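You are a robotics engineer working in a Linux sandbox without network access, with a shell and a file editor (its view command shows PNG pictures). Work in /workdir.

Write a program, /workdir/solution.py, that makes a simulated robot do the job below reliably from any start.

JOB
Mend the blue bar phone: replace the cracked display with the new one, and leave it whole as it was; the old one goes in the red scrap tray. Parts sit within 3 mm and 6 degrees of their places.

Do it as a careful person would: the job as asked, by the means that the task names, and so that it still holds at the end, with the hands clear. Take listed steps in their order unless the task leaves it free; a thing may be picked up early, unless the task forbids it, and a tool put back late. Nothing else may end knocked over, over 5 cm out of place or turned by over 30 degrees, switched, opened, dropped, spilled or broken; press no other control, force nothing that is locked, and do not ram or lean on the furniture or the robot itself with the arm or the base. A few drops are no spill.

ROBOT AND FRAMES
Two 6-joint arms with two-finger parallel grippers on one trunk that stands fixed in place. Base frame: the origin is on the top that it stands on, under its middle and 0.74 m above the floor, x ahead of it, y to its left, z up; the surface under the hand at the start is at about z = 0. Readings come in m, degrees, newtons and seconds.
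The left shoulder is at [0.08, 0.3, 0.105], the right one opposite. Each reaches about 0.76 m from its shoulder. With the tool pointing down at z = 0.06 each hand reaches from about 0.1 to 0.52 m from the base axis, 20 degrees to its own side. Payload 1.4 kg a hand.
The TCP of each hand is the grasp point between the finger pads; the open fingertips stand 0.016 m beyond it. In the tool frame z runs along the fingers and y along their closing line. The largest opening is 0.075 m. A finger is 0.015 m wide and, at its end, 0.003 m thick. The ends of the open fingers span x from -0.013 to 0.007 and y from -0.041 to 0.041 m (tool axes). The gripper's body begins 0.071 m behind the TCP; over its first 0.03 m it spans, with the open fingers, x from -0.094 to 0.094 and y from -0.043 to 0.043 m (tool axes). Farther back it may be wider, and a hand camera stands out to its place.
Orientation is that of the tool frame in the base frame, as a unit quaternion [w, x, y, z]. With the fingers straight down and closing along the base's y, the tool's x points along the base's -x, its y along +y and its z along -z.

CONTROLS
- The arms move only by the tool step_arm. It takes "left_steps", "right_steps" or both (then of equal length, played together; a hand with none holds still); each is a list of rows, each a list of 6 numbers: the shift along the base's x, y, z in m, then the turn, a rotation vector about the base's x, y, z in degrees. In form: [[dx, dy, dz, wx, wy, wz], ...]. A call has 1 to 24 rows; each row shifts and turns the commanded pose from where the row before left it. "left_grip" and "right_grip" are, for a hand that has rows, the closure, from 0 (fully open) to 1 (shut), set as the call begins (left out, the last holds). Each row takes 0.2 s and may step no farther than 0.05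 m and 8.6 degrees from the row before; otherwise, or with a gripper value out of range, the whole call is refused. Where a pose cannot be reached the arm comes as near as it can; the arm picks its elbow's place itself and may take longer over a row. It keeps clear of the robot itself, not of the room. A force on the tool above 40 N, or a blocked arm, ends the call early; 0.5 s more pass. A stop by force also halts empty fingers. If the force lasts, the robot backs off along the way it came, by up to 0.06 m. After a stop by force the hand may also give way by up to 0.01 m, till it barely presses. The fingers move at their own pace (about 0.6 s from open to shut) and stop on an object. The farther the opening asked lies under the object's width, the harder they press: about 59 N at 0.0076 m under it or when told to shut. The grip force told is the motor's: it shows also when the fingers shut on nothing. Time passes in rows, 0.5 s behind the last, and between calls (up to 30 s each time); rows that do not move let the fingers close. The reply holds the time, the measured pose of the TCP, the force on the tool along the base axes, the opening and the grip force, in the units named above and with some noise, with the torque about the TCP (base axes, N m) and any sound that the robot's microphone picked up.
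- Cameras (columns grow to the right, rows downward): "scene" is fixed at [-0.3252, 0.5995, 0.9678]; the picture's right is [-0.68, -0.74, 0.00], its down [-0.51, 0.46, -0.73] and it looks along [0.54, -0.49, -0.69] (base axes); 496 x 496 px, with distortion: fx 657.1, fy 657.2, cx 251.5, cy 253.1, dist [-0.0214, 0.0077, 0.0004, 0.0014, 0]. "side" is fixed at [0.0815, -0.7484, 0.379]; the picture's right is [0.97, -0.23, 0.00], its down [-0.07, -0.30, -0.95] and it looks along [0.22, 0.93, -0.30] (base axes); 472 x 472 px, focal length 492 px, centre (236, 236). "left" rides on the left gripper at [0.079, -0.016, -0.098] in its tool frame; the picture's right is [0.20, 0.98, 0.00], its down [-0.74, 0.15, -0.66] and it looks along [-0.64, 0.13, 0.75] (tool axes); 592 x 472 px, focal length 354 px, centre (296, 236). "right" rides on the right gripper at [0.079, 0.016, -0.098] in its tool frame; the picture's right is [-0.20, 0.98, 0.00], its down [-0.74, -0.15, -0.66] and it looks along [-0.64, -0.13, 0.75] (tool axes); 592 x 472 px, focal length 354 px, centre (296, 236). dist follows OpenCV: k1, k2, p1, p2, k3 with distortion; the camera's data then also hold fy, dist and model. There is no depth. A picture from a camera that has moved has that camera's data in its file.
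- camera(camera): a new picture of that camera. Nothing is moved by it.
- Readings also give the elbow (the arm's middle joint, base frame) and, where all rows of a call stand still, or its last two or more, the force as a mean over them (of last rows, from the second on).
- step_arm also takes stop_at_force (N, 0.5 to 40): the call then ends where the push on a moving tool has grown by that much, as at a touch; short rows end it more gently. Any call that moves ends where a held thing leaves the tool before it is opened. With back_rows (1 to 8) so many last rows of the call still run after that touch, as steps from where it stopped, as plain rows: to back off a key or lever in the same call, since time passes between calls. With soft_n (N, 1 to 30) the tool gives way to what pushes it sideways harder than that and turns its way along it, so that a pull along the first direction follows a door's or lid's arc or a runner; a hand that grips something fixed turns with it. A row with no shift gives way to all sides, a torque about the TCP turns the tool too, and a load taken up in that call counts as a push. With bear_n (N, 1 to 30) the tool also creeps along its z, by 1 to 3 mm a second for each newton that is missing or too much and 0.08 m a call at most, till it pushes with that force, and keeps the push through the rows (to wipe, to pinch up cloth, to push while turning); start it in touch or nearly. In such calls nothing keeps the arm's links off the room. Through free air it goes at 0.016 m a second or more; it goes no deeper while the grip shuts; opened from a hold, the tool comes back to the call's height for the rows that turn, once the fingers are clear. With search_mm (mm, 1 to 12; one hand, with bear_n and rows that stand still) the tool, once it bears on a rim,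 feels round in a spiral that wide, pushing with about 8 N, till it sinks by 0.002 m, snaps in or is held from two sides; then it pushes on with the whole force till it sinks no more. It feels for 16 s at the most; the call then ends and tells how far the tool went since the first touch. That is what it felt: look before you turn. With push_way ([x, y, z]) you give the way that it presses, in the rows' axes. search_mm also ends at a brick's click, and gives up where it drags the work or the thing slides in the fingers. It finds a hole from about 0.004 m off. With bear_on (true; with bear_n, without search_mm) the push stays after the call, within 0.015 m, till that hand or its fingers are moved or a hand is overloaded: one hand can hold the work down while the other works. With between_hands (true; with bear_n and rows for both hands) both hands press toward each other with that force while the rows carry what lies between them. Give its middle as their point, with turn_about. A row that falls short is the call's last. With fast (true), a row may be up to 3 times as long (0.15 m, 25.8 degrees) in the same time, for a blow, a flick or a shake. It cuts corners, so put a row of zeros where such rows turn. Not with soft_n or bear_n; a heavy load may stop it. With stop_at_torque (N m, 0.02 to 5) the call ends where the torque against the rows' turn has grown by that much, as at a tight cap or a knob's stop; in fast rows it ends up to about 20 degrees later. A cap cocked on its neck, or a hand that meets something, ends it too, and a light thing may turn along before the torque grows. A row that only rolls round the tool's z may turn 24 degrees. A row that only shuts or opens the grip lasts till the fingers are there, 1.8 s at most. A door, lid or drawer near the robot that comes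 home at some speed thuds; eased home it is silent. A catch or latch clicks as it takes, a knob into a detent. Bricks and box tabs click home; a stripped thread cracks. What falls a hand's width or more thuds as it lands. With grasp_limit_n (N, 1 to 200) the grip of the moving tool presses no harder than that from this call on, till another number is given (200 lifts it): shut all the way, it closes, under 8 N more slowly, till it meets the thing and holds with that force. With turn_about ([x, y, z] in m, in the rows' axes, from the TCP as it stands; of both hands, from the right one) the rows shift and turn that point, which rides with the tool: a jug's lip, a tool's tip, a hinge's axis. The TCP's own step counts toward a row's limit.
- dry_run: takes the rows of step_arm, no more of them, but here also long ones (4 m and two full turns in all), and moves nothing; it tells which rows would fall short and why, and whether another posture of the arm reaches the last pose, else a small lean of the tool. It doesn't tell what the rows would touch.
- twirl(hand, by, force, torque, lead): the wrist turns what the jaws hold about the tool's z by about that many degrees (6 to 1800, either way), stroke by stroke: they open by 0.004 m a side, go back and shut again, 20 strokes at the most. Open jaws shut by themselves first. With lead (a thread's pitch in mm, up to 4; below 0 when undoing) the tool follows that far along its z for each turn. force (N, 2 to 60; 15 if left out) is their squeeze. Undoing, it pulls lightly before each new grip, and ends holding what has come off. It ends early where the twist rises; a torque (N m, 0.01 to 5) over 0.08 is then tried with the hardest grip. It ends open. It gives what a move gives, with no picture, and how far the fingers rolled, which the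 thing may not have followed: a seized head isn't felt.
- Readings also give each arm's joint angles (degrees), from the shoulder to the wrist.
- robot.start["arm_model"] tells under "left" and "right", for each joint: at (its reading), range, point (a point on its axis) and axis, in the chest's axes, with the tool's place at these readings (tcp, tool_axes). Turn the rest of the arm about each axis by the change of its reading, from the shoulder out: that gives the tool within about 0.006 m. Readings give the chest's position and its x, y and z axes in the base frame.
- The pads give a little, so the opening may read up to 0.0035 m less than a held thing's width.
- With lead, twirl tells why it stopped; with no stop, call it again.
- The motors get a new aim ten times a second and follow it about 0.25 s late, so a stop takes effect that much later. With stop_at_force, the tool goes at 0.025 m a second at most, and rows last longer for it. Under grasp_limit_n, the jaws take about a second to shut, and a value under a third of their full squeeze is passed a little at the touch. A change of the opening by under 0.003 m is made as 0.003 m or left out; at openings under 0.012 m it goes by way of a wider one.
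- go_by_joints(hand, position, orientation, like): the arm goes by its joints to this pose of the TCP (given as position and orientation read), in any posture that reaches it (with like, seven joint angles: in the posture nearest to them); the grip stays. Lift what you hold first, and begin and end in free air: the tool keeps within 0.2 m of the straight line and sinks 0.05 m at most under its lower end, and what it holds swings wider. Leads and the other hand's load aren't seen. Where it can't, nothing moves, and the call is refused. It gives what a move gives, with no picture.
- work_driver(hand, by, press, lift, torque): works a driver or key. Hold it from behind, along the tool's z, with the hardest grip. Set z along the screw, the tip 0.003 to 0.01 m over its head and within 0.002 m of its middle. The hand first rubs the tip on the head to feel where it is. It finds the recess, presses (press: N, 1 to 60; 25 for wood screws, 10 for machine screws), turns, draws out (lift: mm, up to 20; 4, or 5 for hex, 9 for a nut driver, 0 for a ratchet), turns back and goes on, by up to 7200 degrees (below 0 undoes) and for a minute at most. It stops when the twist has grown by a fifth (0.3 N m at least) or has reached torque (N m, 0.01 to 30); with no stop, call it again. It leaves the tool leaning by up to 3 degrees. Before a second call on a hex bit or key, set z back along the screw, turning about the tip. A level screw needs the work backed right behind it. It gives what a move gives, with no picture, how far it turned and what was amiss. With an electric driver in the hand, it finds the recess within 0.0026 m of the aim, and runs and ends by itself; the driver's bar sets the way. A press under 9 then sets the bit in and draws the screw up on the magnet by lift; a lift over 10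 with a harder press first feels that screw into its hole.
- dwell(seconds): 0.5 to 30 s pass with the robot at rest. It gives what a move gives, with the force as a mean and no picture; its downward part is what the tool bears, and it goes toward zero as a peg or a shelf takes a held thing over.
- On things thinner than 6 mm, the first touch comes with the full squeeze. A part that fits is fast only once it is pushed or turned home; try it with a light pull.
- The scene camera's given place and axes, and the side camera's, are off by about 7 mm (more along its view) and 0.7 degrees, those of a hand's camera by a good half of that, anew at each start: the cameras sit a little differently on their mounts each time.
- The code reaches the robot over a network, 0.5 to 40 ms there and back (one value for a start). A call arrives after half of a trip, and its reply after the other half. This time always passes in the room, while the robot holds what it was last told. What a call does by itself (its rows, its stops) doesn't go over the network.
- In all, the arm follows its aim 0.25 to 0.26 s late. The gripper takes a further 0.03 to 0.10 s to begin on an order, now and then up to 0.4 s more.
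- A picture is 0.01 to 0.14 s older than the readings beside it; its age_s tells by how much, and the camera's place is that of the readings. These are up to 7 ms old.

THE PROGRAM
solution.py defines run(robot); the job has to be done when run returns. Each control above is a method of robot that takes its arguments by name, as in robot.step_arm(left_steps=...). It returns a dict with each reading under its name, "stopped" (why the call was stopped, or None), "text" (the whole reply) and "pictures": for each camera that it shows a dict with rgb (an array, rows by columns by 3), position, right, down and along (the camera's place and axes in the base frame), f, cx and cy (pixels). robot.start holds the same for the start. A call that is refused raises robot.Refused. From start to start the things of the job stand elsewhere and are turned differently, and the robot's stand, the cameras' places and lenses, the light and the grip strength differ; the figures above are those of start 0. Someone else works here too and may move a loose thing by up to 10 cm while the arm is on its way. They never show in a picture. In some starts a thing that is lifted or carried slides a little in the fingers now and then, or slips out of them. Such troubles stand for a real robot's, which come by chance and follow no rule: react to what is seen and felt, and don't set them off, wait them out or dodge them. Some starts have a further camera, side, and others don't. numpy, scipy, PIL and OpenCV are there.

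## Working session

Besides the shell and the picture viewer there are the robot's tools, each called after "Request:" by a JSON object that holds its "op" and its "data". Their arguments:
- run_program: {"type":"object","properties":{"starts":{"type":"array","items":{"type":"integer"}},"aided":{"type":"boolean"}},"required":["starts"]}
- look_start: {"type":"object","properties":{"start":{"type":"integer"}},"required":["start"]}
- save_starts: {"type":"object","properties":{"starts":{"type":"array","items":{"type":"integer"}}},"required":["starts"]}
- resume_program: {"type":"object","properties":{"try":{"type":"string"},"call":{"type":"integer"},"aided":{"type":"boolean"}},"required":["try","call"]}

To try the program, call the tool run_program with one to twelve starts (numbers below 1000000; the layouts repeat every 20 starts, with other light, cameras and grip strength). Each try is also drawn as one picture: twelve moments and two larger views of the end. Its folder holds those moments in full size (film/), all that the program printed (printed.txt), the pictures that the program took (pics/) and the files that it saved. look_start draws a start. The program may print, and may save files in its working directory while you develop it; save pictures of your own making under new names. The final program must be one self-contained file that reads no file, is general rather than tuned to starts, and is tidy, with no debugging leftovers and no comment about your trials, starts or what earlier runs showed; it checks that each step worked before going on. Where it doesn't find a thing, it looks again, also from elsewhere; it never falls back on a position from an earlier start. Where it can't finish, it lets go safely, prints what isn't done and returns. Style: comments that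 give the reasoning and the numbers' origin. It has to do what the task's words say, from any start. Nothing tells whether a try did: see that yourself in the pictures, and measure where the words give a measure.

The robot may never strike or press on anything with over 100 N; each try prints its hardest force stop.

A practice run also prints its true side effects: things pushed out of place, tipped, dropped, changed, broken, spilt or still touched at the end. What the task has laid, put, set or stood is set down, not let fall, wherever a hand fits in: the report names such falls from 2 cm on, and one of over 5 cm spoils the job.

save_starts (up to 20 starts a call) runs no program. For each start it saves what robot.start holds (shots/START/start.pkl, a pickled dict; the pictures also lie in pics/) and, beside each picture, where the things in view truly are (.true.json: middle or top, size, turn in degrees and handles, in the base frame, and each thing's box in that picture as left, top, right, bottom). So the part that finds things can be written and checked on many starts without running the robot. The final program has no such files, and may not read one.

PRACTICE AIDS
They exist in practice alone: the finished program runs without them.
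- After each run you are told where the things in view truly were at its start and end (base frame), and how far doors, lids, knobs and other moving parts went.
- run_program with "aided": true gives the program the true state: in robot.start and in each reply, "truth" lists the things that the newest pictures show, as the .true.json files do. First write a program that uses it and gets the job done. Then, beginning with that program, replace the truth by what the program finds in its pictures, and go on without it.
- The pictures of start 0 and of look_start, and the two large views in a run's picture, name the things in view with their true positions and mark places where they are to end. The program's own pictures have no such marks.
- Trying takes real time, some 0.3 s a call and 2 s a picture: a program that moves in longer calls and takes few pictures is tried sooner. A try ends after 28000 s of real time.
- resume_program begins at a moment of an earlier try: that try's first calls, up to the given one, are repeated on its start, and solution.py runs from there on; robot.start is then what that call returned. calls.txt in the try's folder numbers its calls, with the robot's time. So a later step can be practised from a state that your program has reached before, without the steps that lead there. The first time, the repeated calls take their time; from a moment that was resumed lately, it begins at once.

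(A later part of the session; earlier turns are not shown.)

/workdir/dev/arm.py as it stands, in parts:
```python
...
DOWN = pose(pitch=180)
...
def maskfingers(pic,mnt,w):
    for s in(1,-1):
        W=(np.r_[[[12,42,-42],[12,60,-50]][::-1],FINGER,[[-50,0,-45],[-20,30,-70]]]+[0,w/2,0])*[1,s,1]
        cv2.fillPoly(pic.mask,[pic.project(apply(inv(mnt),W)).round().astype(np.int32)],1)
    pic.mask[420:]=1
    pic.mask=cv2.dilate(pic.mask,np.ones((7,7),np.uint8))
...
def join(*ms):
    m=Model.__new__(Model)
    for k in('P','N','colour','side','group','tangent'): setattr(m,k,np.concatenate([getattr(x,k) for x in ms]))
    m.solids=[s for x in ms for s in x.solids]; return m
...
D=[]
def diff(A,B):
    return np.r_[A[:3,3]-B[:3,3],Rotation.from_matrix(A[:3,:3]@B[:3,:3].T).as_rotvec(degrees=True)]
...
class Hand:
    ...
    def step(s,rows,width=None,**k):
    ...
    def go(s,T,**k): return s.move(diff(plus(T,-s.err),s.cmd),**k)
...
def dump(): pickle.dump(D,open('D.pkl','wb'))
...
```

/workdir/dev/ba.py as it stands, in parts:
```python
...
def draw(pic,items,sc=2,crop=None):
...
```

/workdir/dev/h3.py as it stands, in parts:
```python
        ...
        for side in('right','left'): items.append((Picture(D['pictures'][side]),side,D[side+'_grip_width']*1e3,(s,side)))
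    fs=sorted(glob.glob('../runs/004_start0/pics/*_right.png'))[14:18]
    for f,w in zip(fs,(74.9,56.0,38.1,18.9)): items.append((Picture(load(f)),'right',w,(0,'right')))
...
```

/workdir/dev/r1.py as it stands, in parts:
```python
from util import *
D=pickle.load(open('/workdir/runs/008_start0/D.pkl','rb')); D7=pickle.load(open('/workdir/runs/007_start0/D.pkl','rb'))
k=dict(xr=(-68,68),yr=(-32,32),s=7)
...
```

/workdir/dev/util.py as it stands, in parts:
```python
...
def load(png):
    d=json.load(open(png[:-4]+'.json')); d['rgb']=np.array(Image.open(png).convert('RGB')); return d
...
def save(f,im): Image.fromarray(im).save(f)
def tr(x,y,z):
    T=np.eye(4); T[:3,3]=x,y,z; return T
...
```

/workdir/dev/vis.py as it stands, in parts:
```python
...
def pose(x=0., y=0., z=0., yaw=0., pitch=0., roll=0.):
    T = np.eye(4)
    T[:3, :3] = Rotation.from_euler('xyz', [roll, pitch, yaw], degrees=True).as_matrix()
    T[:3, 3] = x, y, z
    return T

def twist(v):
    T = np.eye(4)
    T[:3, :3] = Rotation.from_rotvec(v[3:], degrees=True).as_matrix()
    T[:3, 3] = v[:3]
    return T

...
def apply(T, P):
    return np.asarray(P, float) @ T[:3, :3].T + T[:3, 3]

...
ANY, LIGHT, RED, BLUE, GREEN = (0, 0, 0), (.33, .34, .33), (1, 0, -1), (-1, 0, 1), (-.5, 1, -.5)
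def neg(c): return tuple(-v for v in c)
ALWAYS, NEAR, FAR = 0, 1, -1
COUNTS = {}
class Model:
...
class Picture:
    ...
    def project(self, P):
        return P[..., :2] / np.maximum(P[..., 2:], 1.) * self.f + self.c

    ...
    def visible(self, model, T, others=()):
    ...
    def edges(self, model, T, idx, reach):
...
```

View /tmp/m.png

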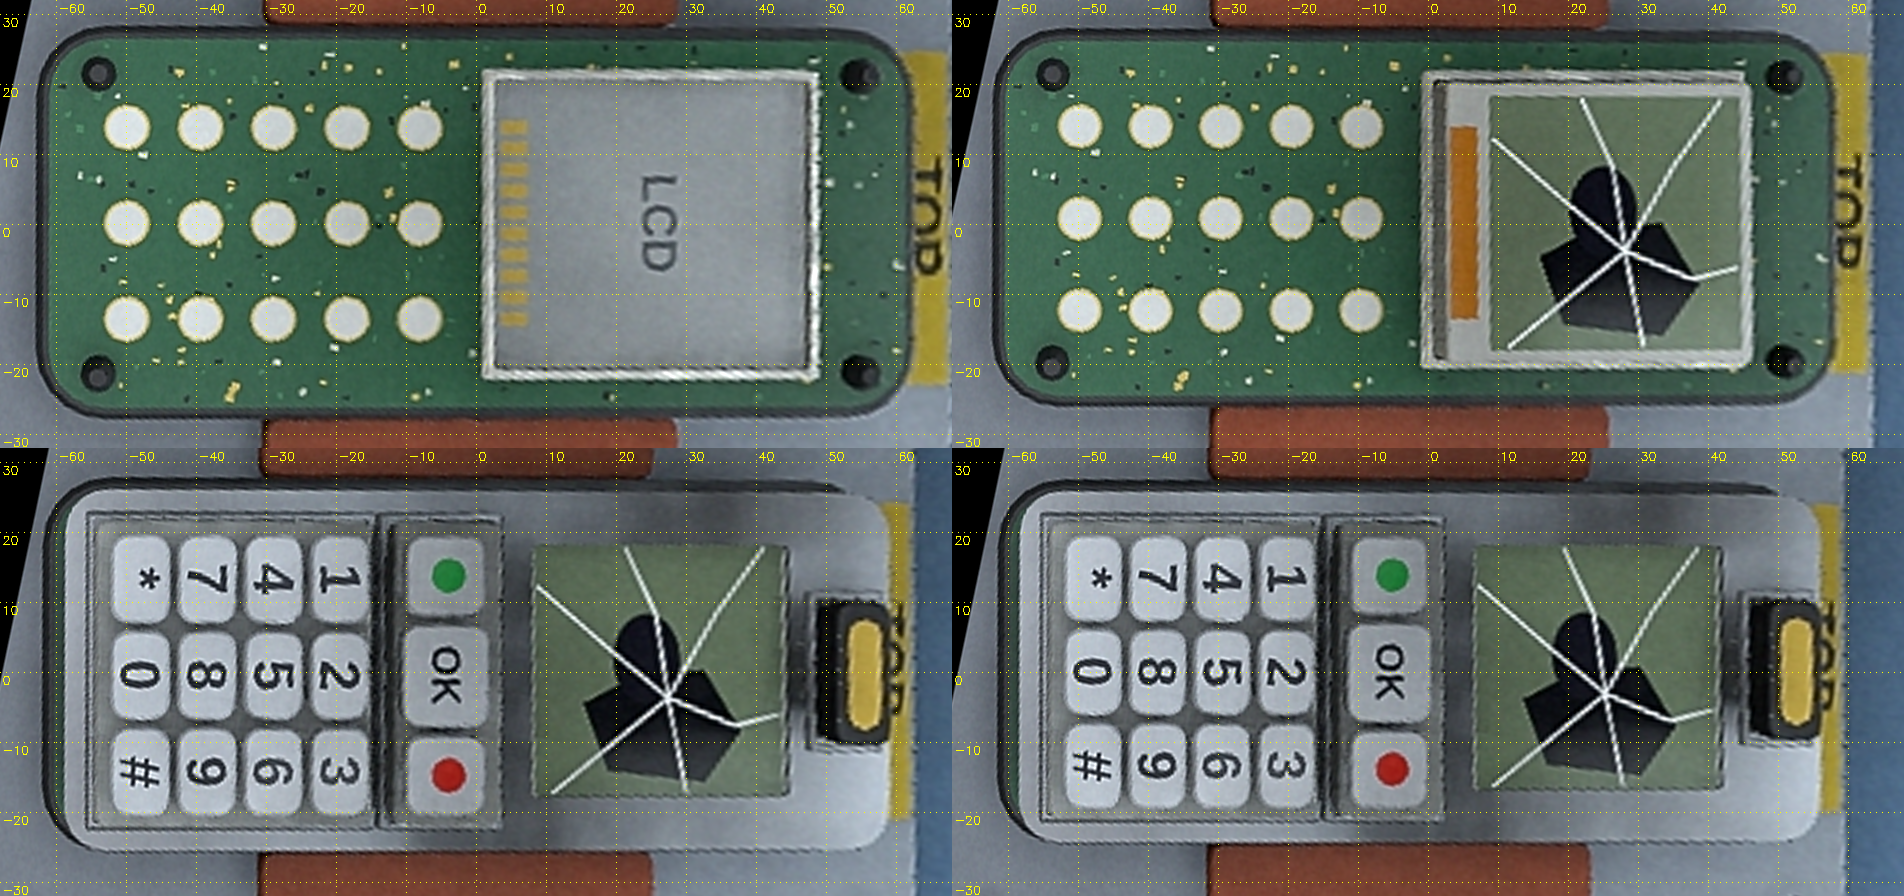

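```bash
cd /workdir/dev; cat > b2.py <<'EOF'
from ba import *
exec(open('arm.py').read())
np.set_printoptions(precision=2)
COUNTS.clear()
par=dict(pl=149.1,pw=99.6,pr=6.2,pz=7.6,sx=66.26,sy=42.17,sd=5.9,sz=9.1,ry=34.75,rl=59.1,rw=10.9,rz=13.2,rr=2.3,rz0=8.,
 cl=126,cw=56,cr=10.6,cz=28.5,cz0=15.5,bx=25.8,bl=44.5,bw=44.6,br=5.5,bz=28.85,il=37.9,iw=38,ir=3.25,wx=-27,wl=53.7,ww=39.3,
 kx=-48.6,kp=9.02,kl=7.67,kw=11.72,kq=13.08,kz=29.15,kr=2.6,dx=-6.7,dy=13.57,dd=4.45,s1x=-6.7,s1y=13.5,s1l=10,s1w=10.4,s2l=11,s2w=13.5,
 hl=126,hw=56,hr=10.6,hz=8,ol=121.5,ow=52,orr=9,oz=16,tx=-49.8,tp=10.45,tq=13.7,td=6,tz=16,mx=24.2,ml=47.5,mw=43.8,mz=18,nl=45.3,nw=41.3,
 Dx=24.2,Dl=44,Dw=40,Dz=21.6,Gx=26,Gl=35,Gw=36,Ox=5.2,Ol=3.8,Ow=27,
 fl=118,fw=51,fr=8,fz=23,Wx=26,Wl=36,Ww=35.5,ex=52,el=4.2,ew=15.5,ez=27)
disc=lambda x,y,d:(x,y,d,d,d/2)
def make(p):
    g=type('P',(),p); plate=(0,0,g.pl,g.pw,g.pr); cover=(0,0,g.cl,g.cw,g.cr); rails=[(0,b*g.ry,g.rl,g.rw,g.rr) for b in(1,-1)]
    H=[(plate,g.pz,ANY,ALWAYS)]+[(disc(a*g.sx,b*g.sy,g.sd),g.sz,LIGHT,ALWAYS) for a in(1,-1) for b in (1,-1)]+[(r,g.rz,RED,FAR) for r in rails]+[(r,g.rz0,RED,NEAR) for r in rails]
    S=[(r,8,g.rz) for r in rails]; hous=(0,0,g.hl,g.hw,g.hr)
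    C=[(cover,g.cz,ANY,ALWAYS),(cover,g.cz0,ANY,NEAR),((g.bx,0,g.bl,g.bw,g.br),g.bz,RED,ALWAYS),((g.bx,0,g.il,g.iw,g.ir),g.bz,neg(LIGHT),ALWAYS),((g.wx,0,g.wl,g.ww,2),g.cz,RED,ALWAYS)]
    K=[((g.kx+i*g.kp,j*g.kq,g.kl,g.kw,g.kr),g.kz,LIGHT,ALWAYS) for i in range(4) for j in(-1,0,1)]+[(disc(g.dx,j*g.dy,g.dd),g.kz,neg(LIGHT),ALWAYS) for j in(1,-1)]
    K+=[((g.s1x,j*g.s1y,g.s1l,g.s1w,g.kr),g.kz,LIGHT,ALWAYS) for j in(1,-1)]+[((g.s1x,0,g.s2l,g.s2w,g.kr),g.kz,LIGHT,ALWAYS)]
    U=[(hous,g.hz,neg(LIGHT),NEAR)]
    B=[((0,0,g.ol,g.ow,g.orr),g.oz,GREEN,ALWAYS)]+[(disc(g.tx+i*g.tp,j*g.tq,g.td),g.tz,LIGHT,ALWAYS) for i in range(5) for j in(-1,0,1)]+[((g.mx,0,g.ml,g.mw,.3),g.mz,LIGHT,FAR),((g.mx,0,g.ml,g.mw,.3),g.tz,LIGHT,NEAR)]
    E=[((g.mx,0,g.nl,g.nw,.3),g.mz,neg(LIGHT),ALWAYS)]
    Dp=[((g.Dx,0,g.Dl,g.Dw,.5),g.Dz,LIGHT,ALWAYS),((g.Gx,0,g.Gl,g.Gw,.3),g.Dz,GREEN,ALWAYS),((g.Ox,0,g.Ol,g.Ow,.2),g.Dz,RED,ALWAYS)]
    fr=(0,0,g.fl,g.fw,g.fr)
    F=[(fr,g.fz,ANY,ALWAYS),((g.Wx,0,g.Wl,g.Ww,.3),g.fz,GREEN,NEAR),((g.ex,0,g.el,g.ew,g.el/2),g.ez,RED,ALWAYS)]
    return dict(whole=Model('w',H+U+C+K,S+[(cover,8,g.cz-.5)]),empty=Model('e',H+U+B+E,S+[(hous,8,15)]),disp=Model('d',H+U+B+Dp,S+[(hous,8,15),((24,0,44,40,1),16,21.3)]),
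      frame=Model('f',H+U+F+K,S+[(hous,8,15),(fr,16,22.7),((52,0,9,19,2),23,26.7),((-26,0,54,41,2),23,27)]))
items=[]
p0,Ts=pickle.load(open('b1.pkl','rb')); D8=pickle.load(open('/workdir/runs/008_start0/D.pkl','rb')); D7=pickle.load(open('/workdir/runs/007_start0/D.pkl','rb'))
for f,T in zip(sorted(glob.glob('../runs/004_start0/pics/*_right.png'))[1:15],Ts):
    p=Picture(load(f)); maskfingers(p,D8[1]['mount'],75); items.append([p,'whole',T@tr(0,0,.4)])
for d in D7+D8:
    if d['tag'] in('frame','disp','empty'): p=Picture(d['pic']); maskfingers(p,d['mount'],d['width']); items.append([p,d['tag'],d['T']])
free=[k for k in par if k not in('cl','oz')]
for reach in(3,2.5,2,1.5,1.5):
    M=make(par); obs=[]
    for p,k,T in items:
        idx=p.visible(M[k],T); obs.append((idx,)+p.edges(M[k],T,idx,reach))
    for it in range(2):
        M=make(par); ms=[make({**par,k:par[k]+.01}) for k in free]
        n=len(free); H=np.zeros((n+6*len(items),)*2); g=np.zeros(len(H)); R={}
        for i,((p,k,T),(idx,hit,out,wt)) in enumerate(zip(items,obs)):
            miss=lambda mm,X:((p.project(apply(X,mm[k].P[idx]))-hit)*out).sum(1)
            r=miss(M,T); J=np.stack([(miss(mm,T)-r)/.01 for mm in ms]+[(miss(M,T@twist(e*.01))-r)/.01 for e in np.eye(6)],1)
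            w=wt/(1+(r/(.3*reach))**2)**2; ii=np.r_[np.arange(n),n+6*i+np.arange(6)]
            H[np.ix_(ii,ii)]+=J.T@(J*w[:,None]); g[ii]+=J.T@(w*r); R.setdefault(k,[]).append(np.c_[M[k].group[idx],r,wt])
        d=-np.linalg.solve(H+np.eye(len(H))*.05,g)
        for j,k in enumerate(free): par[k]+=d[j]
        for i,it in enumerate(items): it[2]=it[2]@twist(d[n+6*i:n+6*i+6])
print(' '.join('%s=%.2f'%kv for kv in par.items()))
for k,r in R.items():
    r=np.concatenate(r); print(k,' '.join('%d:%.2f,%.2f'%(gi,np.mean((r[r[:,0]==gi,2]>0)&(abs(r[r[:,0]==gi,1])<1)),np.median(abs(r[(r[:,0]==gi)&(r[:,2]>0),1]))) for gi in np.unique(r[:,0])))
pickle.dump((par,[i[2] for i in items]),open('b2.pkl','wb'))
M=make(par); sel=[14,15,22,23,31,35]
save('/tmp/m.png',np.vstack([np.hstack([draw(items[i][0],[(M[items[i][1]],items[i][2],())],2,(130,0,440,320)) for i in r]) for r in(sel[::2],sel[1::2])]))
EOF
time python3 b2.py
```

```text
pl=148.99 pw=99.65 pr=5.86 pz=7.32 sx=66.19 sy=42.19 sd=5.87 sz=8.87 ry=34.78 rl=59.92 rw=11.07 rz=12.89 rr=2.72 rz0=8.34 cl=126.00 cw=56.08 cr=10.72 cz=28.29 cz0=15.25 bx=25.96 bl=44.47 bw=44.63 br=5.48 bz=28.56 il=37.88 iw=38.01 ir=3.26 wx=-26.93 wl=53.69 ww=39.30 kx=-48.48 kp=9.03 kl=7.68 kw=11.71 kq=13.08 kz=28.87 kr=2.55 dx=-6.61 dy=13.59 dd=4.46 s1x=-6.99 s1y=13.57 s1l=10.61 s1w=10.67 s2l=11.68 s2w=13.65 hl=126.09 hw=55.66 hr=10.13 hz=8.47 ol=122.76 ow=52.64 orr=8.57 oz=16.00 tx=-50.21 tp=10.41 tq=13.58 td=6.12 tz=15.93 mx=24.04 ml=47.42 mw=43.75 mz=17.30 nl=44.92 nw=41.03 Dx=23.96 Dl=43.86 Dw=39.59 Dz=21.31 Gx=26.24 Gl=35.87 Gw=36.08 Ox=4.60 Ol=3.51 Ow=27.11 fl=118.63 fw=51.35 fr=6.26 fz=22.35 Wx=25.63 Wl=35.24 Ww=35.88 ex=51.37 el=4.27 ew=15.66 ez=27.00
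whole 0:0.95,0.18 1:1.00,0.27 2:0.97,0.28 3:1.00,0.18 4:1.00,0.30 5:0.90,0.15 6:0.92,0.17 7:1.00,0.19 8:1.00,0.16 9:0.98,0.11 10:0.96,0.22 11:1.00,0.24 12:1.00,0.09 13:0.99,0.10 14:0.84,0.39 15:1.00,0.10 16:1.00,0.10 17:1.00,0.12 18:1.00,0.11 19:1.00,0.11 20:1.00,0.10 21:1.00,0.11 22:1.00,0.09 23:1.00,0.11 24:0.99,0.12 25:0.99,0.10 26:0.98,0.12 27:1.00,0.11 28:1.00,0.12 29:1.00,0.09 30:0.99,0.09 31:1.00,0.10
frame 0:0.92,0.17 1:0.98,0.20 2:0.96,0.18 3:0.98,0.22 4:0.99,0.22 5:0.99,0.12 6:0.99,0.17 7:1.00,0.16 8:1.00,0.13 9:1.00,0.08 10:1.00,0.10 12:0.89,0.22 13:1.00,0.14 14:1.00,0.10 15:1.00,0.15 16:1.00,0.10 17:1.00,0.13 18:1.00,0.16 19:0.99,0.14 20:1.00,0.13 21:1.00,0.16 22:0.97,0.13 23:0.99,0.15 24:0.99,0.16 25:1.00,0.14 26:1.00,0.15 27:1.00,0.13 28:1.00,0.14 29:1.00,0.15
disp 0:0.94,0.18 1:0.99,0.18 2:1.00,0.19 3:0.94,0.30 4:0.97,0.30 5:0.99,0.17 6:0.99,0.16 7:1.00,0.09 8:1.00,0.12 9:1.00,0.08 10:0.91,0.18 11:1.00,0.08 12:1.00,0.08 13:1.00,0.08 14:1.00,0.08 15:1.00,0.06 16:1.00,0.07 17:1.00,0.09 18:1.00,0.05 19:1.00,0.05 20:1.00,0.09 21:1.00,0.06 22:1.00,0.07 23:1.00,0.09 24:1.00,0.06 25:0.97,0.07 26:1.00,0.15 27:0.80,0.46 28:0.85,0.21 29:0.84,0.17 30:0.98,0.14
empty 0:0.95,0.17 1:1.00,0.20 2:1.00,0.17 3:0.98,0.21 4:1.00,0.29 5:0.99,0.16 6:0.99,0.16 7:1.00,0.09 8:1.00,0.12 9:1.00,0.09 10:0.92,0.17 11:1.00,0.07 12:1.00,0.08 13:1.00,0.08 14:1.00,0.08 15:1.00,0.06 16:1.00,0.07 17:1.00,0.06 18:1.00,0.05 19:1.00,0.06 20:1.00,0.07 21:1.00,0.04 22:1.00,0.05 23:1.00,0.07 24:1.00,0.08 25:0.98,0.08 26:1.00,0.09 27:0.68,0.76 28:1.00,0.14
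real	0m14.706s
user	0m17.580s
sys	0m0.431s
```

View /tmp/m.png

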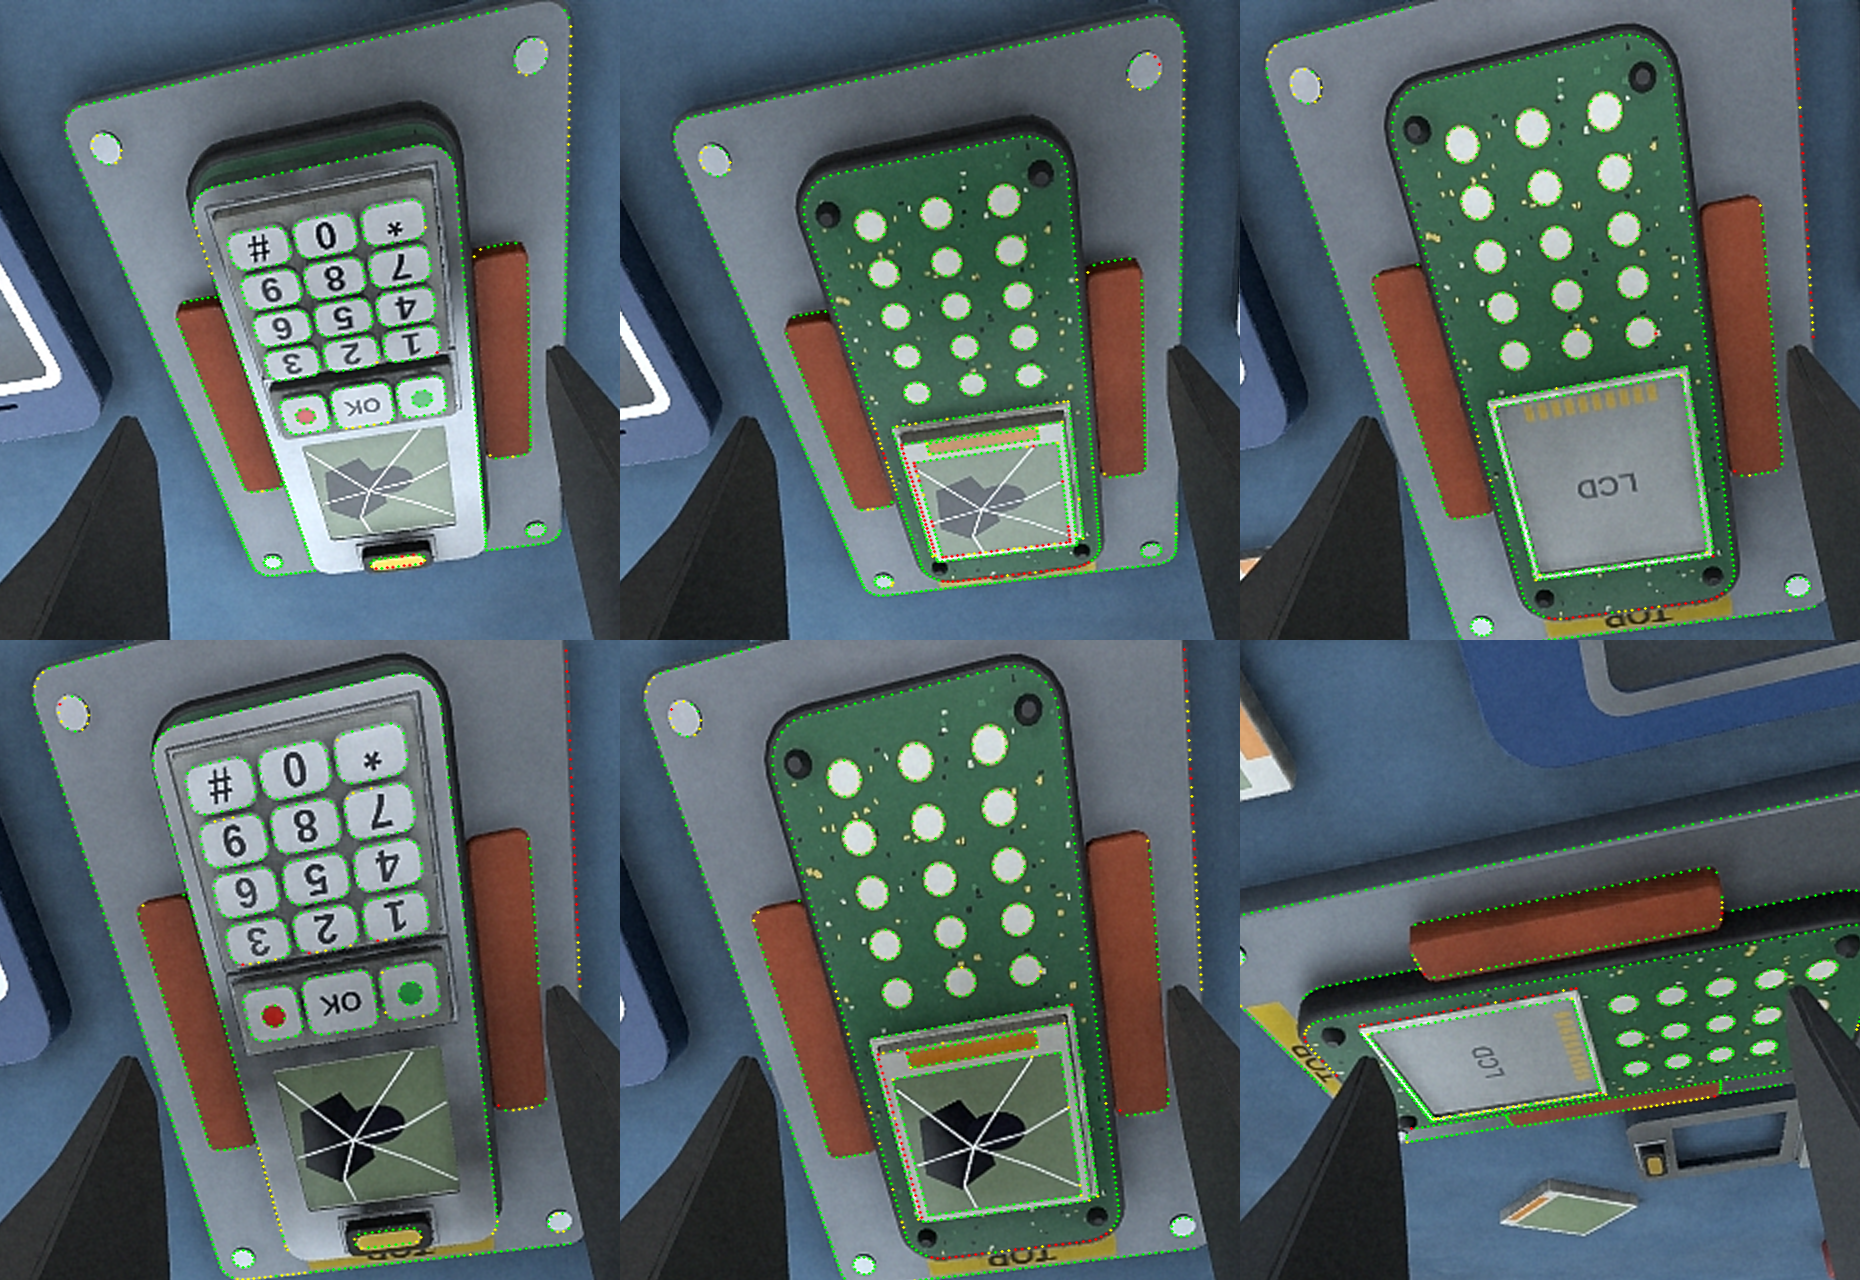

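```bash
cd /workdir/dev
cat > e2.py <<'EOF'
def run(robot):
    h=Hand(robot,'right'); h.H=H=pose(300,-130,0); rng=np.random.default_rng(0)
    Z=np.zeros(6); L=[]
    def rec(t): L.append((t,h.cmd.copy(),h.read.copy(),h.q.copy(),h.force.copy(),h.r['clock']))
    T0=pose(330,-200,80)@DOWN
    h.go(T0)
    v=lambda x,y,z:np.array([x,y,z,0,0,0.])
    for k in range(10):
        h.step([v(0,0,5)]*2); h.step([v(0,0,-5)]*2+[Z]); rec('down10')
        if k<3:
            h.step([Z]*5); rec('rest'); 
    for k in range(10):
        h.step([v(0,0,5)]*2); h.step([v(0,0,-1)]*10+[Z]); rec('slow10')
    for k in range(10):
        h.step([v(0,0,5)]*2); h.step([v(0,0,-10)]+[Z]); rec('fast10')
    for k in range(10):
        h.step([v(0,0,5)]*2); h.step([v(0,0,-5)]*2+[Z])
        a=np.array([0,4,-3.2,2.5,-1.9,1.4,-1,.6,-.3,0]); h.step([v(1,1,1)*d for d in np.diff(a)]+[Z]); rec('dither')
    for k in range(30):
        d=rng.normal(size=3)*1.0; h.step([v(*d)]); rec('rand')
    for k in range(12): h.step([v(0,0,-.7)]); rec('creep')
    for k in range(8): h.step([Z]); rec('zero')
    pickle.dump((L,robot.start['arm_model']),open('L.pkl','wb'))
EOF
cat vis.py arm.py e2.py > ../solution.py
```

```text
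(no output)
```

Request:
{"op": "run_program", "data": {"starts": [0,3], "aided": true}}

```text
start 0: the program ran to its end; ended at 167 s after 144 calls; force stops 0; side effects: none; picture: runs/009_start0/film.png
truly, at the start (base frame, m): new display middle [0.388, 0.01, 0.003], turned 46.0 degrees; call key strip middle [0.35, -0.13, 0.026], turned -90.0 degrees; number keypad middle [0.32, -0.13, 0.026], turned -90.0 degrees; rear housing middle [0.356, -0.13, 0.014], turned -90.0 degrees; steel inner frame middle [0.356, -0.13, 0.02], turned -90.0 degrees; blue front cover middle [0.356, -0.13, 0.023], turned -90.0 degrees; cracked display middle [0.38, -0.13, 0.019], turned -90.0 degrees; scrap tray top [0.218, 0.088, 0.004], turned -115.0 degrees; gold phone body middle [0.296, -0.53, 0.004], turned -90.0 degrees; red scrap tray middle [0.218, 0.088, 0.01], turned -115.0 degrees; red pressure plate middle [0.451, -0.57, 0.017], turned 0.0 degrees; screen press leaflet middle [0.619, -0.545, 0.133], turned -90.0 degrees; bar phone leaflet middle [0.617, 0.025, 0.133], turned -89.0 degrees; new white screen middle [0.296, -0.62, 0.015], turned -90.0 degrees; screen rest middle [0.296, -0.62, 0.007], turned -90.0 degrees
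truly, at the end (base frame, m): new display middle [0.388, 0.01, 0.003], turned 46.0 degrees; call key strip middle [0.35, -0.13, 0.026], turned -90.0 degrees; number keypad middle [0.32, -0.13, 0.026], turned -90.0 degrees; rear housing middle [0.356, -0.13, 0.014], turned -90.0 degrees; steel inner frame middle [0.356, -0.13, 0.02], turned -90.0 degrees; blue front cover middle [0.356, -0.13, 0.023], turned -90.0 degrees; cracked display middle [0.38, -0.13, 0.019], turned -90.0 degrees; scrap tray top [0.218, 0.088, 0.004], turned -115.0 degrees; red scrap tray middle [0.218, 0.088, 0.01], turned -115.0 degrees; gold phone body middle [0.296, -0.53, 0.004], turned -90.0 degrees; bar phone leaflet middle [0.617, 0.025, 0.133], turned -89.0 degrees; red pressure plate middle [0.451, -0.57, 0.017], turned 0.0 degrees; new white screen middle [0.296, -0.62, 0.015], turned -90.0 degrees; screen rest middle [0.296, -0.62, 0.007], turned -90.0 degrees; screen press leaflet middle [0.619, -0.545, 0.133], turned -90.0 degrees

start 3: the program ran to its end; ended at 167 s after 144 calls; force stops 0; side effects: none; picture: runs/009_start3/film.png
truly, at the start (base frame, m): new display middle [0.35, -0.199, 0.003], turned 95.0 degrees; call key strip middle [0.35, -0.08, 0.026], turned -90.0 degrees; number keypad middle [0.32, -0.08, 0.026], turned -90.0 degrees; rear housing middle [0.356, -0.08, 0.014], turned -90.0 degrees; steel inner frame middle [0.356, -0.08, 0.02], turned -90.0 degrees; blue front cover middle [0.356, -0.08, 0.023], turned -90.0 degrees; cracked display middle [0.38, -0.08, 0.019], turned -90.0 degrees; scrap tray top [0.231, 0.332, 0.004], turned -65.0 degrees; red scrap tray middle [0.231, 0.332, 0.01], turned -65.0 degrees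; gold phone body middle [0.296, -0.48, 0.004], turned -90.0 degrees; red pressure plate middle [0.451, -0.52, 0.017], turned 0.0 degrees; bar phone leaflet middle [0.581, 0.095, 0.133], turned -89.0 degrees; screen press leaflet middle [0.619, -0.495, 0.133], turned -90.0 degrees; new white screen middle [0.296, -0.57, 0.015], turned -90.0 degrees; screen rest middle [0.296, -0.57, 0.007], turned -90.0 degrees
truly, at the end (base frame, m): new display middle [0.35, -0.199, 0.003], turned 95.0 degrees; earpiece middle [0.408, -0.08, 0.025], turned -90.0 degrees; call key strip middle [0.35, -0.08, 0.026], turned -90.0 degrees; number keypad middle [0.32, -0.08, 0.026], turned -90.0 degrees; rear housing middle [0.356, -0.08, 0.014], turned -90.0 degrees; steel inner frame middle [0.356, -0.08, 0.02], turned -90.0 degrees; blue front cover middle [0.356, -0.08, 0.023], turned -90.0 degrees; cracked display middle [0.38, -0.08, 0.019], turned -90.0 degrees; scrap tray top [0.231, 0.332, 0.004], turned -65.0 degrees; red scrap tray middle [0.231, 0.332, 0.01], turned -65.0 degrees; bar phone leaflet middle [0.581, 0.095, 0.133], turned -89.0 degrees; gold phone body middle [0.296, -0.48, 0.004], turned -90.0 degrees; red pressure plate middle [0.451, -0.52, 0.017], turned 0.0 degrees; new white screen middle [0.296, -0.57, 0.015], turned -90.0 degrees; screen rest middle [0.296, -0.57, 0.007], turned -90.0 degrees; screen press leaflet middle [0.619, -0.495, 0.133], turned -90.0 degrees
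```

```bash
cd /workdir; ls; ls dev runs; cat dev/vis.py
```

```text
dev
pics
runs
shots
solution.py
start0
dev:
arm.py
b1.pkl
b1.py
b2.pkl
b2.py
ba.py
base.py
dv.py
e1.py
e2.py
h1.py
h2.py
h3.pkl
h3.py
mont.py
r1.py
util.py
vis.py

runs:
002_start0
003_start0
004_start0
005_start0
006_start0
007_start0
008_start0
009_start0
009_start3
import cv2
import numpy as np
from scipy.spatial.transform import Rotation

inv = np.linalg.inv

def pose(x=0., y=0., z=0., yaw=0., pitch=0., roll=0.):
    T = np.eye(4)
    T[:3, :3] = Rotation.from_euler('xyz', [roll, pitch, yaw], degrees=True).as_matrix()
    T[:3, 3] = x, y, z
    return T

def twist(v):
    T = np.eye(4)
    T[:3, :3] = Rotation.from_rotvec(v[3:], degrees=True).as_matrix()
    T[:3, 3] = v[:3]
    return T

def untwist(T):
    return np.r_[T[:3, 3], Rotation.from_matrix(T[:3, :3]).as_rotvec(degrees=True)]

def apply(T, P):
    return np.asarray(P, float) @ T[:3, :3].T + T[:3, 3]

def unit(v):
    return v / (np.linalg.norm(v, axis=-1, keepdims=True) + 1e-12)

def rim(box, z, n=None, step=1.6):
    x, y, lx, ly, r = box
    a, b = lx / 2 - r, ly / 2 - r
    na, nb, nc = n or (int(round(2 * a / step)), int(round(2 * b / step)), max(1, int(round(1.57 * r / step))))
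    mid = lambda k: (np.arange(k) + .5) / max(k, 1)
    t = mid(nc) * np.pi / 2
    N = np.r_[np.tile([1, 0], (nb, 1)), np.c_[np.cos(t), np.sin(t)], np.tile([0, 1], (na, 1)), np.c_[-np.sin(t), np.cos(t)]]
    C = np.r_[np.c_[np.full(nb, a), b * (2 * mid(nb) - 1)], np.tile([a, b], (nc, 1)),
              np.c_[a * (1 - 2 * mid(na)), np.full(na, b)], np.tile([-a, b], (nc, 1))]
    P, N = C + r * N, np.r_[N, -N]
    P = np.r_[P, -P] + [x, y]
    return np.c_[P, np.full(len(P), z)], np.c_[N, np.zeros(len(N))], (na, nb, nc)

def outside(box, P):
    x, y, lx, ly, r = box
    d = np.abs(P[..., :2] - [x, y]) - [lx / 2 - r, ly / 2 - r]
    return np.linalg.norm(np.maximum(d, 0), axis=-1) + np.minimum(d.max(-1), 0) - r

ANY, LIGHT, RED, BLUE, GREEN = (0, 0, 0), (.33, .34, .33), (1, 0, -1), (-1, 0, 1), (-.5, 1, -.5)
def neg(c): return tuple(-v for v in c)
ALWAYS, NEAR, FAR = 0, 1, -1
COUNTS = {}
class Model:
    def __init__(self, name, edges, solids=()):
        self.name, self.solids = name, solids
        P, N, C, S, G = [], [], [], [], []
        for i, (box, z, colour, side, *keep) in enumerate(edges):
            p, n, COUNTS[name, i] = rim(box, z, COUNTS.get((name, i)))
            k = keep[0](p, n) if keep else np.ones(len(p), bool)
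            k = COUNTS.setdefault((name, i, 'k'), k)
            p, n = p[k], n[k]
            P += [p]; N += [n]; C += [np.tile(colour, (len(p), 1))]; S += [np.full(len(p), side)]; G += [np.full(len(p), i)]
        self.P, self.N, self.colour, self.side, self.group = map(np.concatenate, (P, N, C, S, G))
        self.tangent = np.cross([0, 0, 1], self.N)

    def hides(self, P, eye, margin):
        hidden = np.zeros(len(P), bool)
        ray = eye - P
        for box, z0, z1, *holes in self.solids:
            for z in np.linspace(z0, z1, 4):
                t = (z - P[:, 2]) / ray[:, 2]
                Q = P + t[:, None] * ray
                m = np.clip(z - P[:, 2] - 1.0, -0.2, margin) if margin else 0
                inside = outside(box, Q) < m
                for hole in holes:
                    inside &= outside(hole, Q) > -m
                hidden |= inside & (z - P[:, 2] > 0.3)
        return hidden

class Picture:
    def __init__(self, data):
        self.rgb = data['rgb'].astype(np.float32)
        self.f = np.array([data['f'], data.get('fy', data['f'])])
        self.c = np.array([data['cx'], data['cy']], float)
        self.mask = np.zeros(self.rgb.shape[:2], np.uint8)
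        self.smooth = cv2.GaussianBlur(self.rgb, (0, 0), 0.7)

    def project(self, P):
        return P[..., :2] / np.maximum(P[..., 2:], 1.) * self.f + self.c

    def free(self, uv, border=3):
        h, w = self.mask.shape
        ok = (uv[..., 0] > border) & (uv[..., 0] < w - 1 - border) & (uv[..., 1] > border) & (uv[..., 1] < h - 1 - border)
        ij = np.where(ok[..., None], uv, 0).round().astype(int)
        return ok & (self.mask[ij[..., 1], ij[..., 0]] == 0)

    def visible(self, model, T, others=()):
        eye = inv(T)[:3, 3]
        facing = (unit(eye - model.P) * model.N).sum(1)
        ok = (model.side == ALWAYS) | ((model.side == NEAR) & (facing > 0.15)) | ((model.side == FAR) & (facing < -0.02))
        ok &= self.free(self.project(apply(T, model.P)))
        ok &= ~model.hides(model.P, eye, 0.6)
        for other, To in others:
            ok &= ~other.hides(apply(inv(To) @ T, model.P), inv(To)[:3, 3], 1.0)
        return np.flatnonzero(ok)

    def edges(self, model, T, idx, reach):
        P = apply(T, model.P[idx])
        uv = self.project(P)
        along = unit(self.project(P + model.tangent[idx] @ T[:3, :3].T * .1) - uv)
        out = np.c_[-along[:, 1], along[:, 0]]
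        s = np.arange(-reach - 1.5, reach + 1.6, .5)
        grid = uv[:, None] + s[None, :, None] * out[:, None]
        prof = sum(cv2.remap(self.smooth, (grid + k * along[:, None]).astype(np.float32), None, cv2.INTER_CUBIC,
                             borderMode=cv2.BORDER_REPLICATE) for k in (-1, 0, 1)) / 3
        step = prof[:, :-4] - prof[:, 4:]
        level = (prof[:, :-4] + prof[:, 4:]).mean(2) / 2 + 25
        colour = model.colour[idx]
        size = np.linalg.norm(step, axis=2) / 1.73
        mean = (prof[:, :-4] + prof[:, 4:]) / 2 + 15
        signed = (step / mean * colour[:, None]).sum(2) * level
        g = np.where(colour.any(1)[:, None], signed, size)
        s = s[2:-2]
        peak = (g[:, 1:-1] >= g[:, :-2]) & (g[:, 1:-1] > g[:, 2:])
        rel = (g / level)[:, 1:-1]
        merit = np.where(peak & (rel > 0.035), np.sqrt(np.clip(rel, 0, .3)) * np.exp(-(s[1:-1] / reach) ** 2), 0)
        k, r = merit.argmax(1) + 1, np.arange(len(idx))
        a, b, c = g[r, k - 1], g[r, k], g[r, k + 1]
        off = s[k] + .5 * np.clip((a - c) / (2 * (a - 2 * b + c) - 1e-9), -.5, .5)
        weight = np.where(merit.max(1) > 0, np.clip(rel[r, k - 1] / .15, 0, 1), 0)
        return uv + off[:, None] * out, out, weight

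    def fit(self, model, T, others=(), sigma=(20, 20, 20, 8, 8, 8), reaches=(8, 6, 4, 3, 2.5, 2, 2), prior=None):
        prior = T if prior is None else prior
        W0 = np.diag(1 / np.array(sigma, float) ** 2)
        for reach in reaches:
            idx = self.visible(model, T, others)
            if len(idx) < 12:
                return T, 0., idx, None
            hit, out, weight = self.edges(model, T, idx, reach)
            for _ in range(4):
                miss = lambda X: ((self.project(apply(X, model.P[idx])) - hit) * out).sum(1)
                r = miss(T)
                J = np.stack([(miss(T @ twist(e * .01)) - r) / .01 for e in np.eye(6)], 1)
                w = weight / (1 + (r / (.22 * reach)) ** 2) ** 2
                H = J.T @ (J * w[:, None]) / (.3 * reach) ** 2
                T = T @ twist(-np.linalg.solve(H + W0, J.T @ (w * r) / (.3 * reach) ** 2 + W0 @ untwist(inv(prior) @ T)))
        r = miss(T)
        return T, float(np.mean((weight > 0) & (abs(r) < 1.))), idx, (hit, out, weight, r, H)
```

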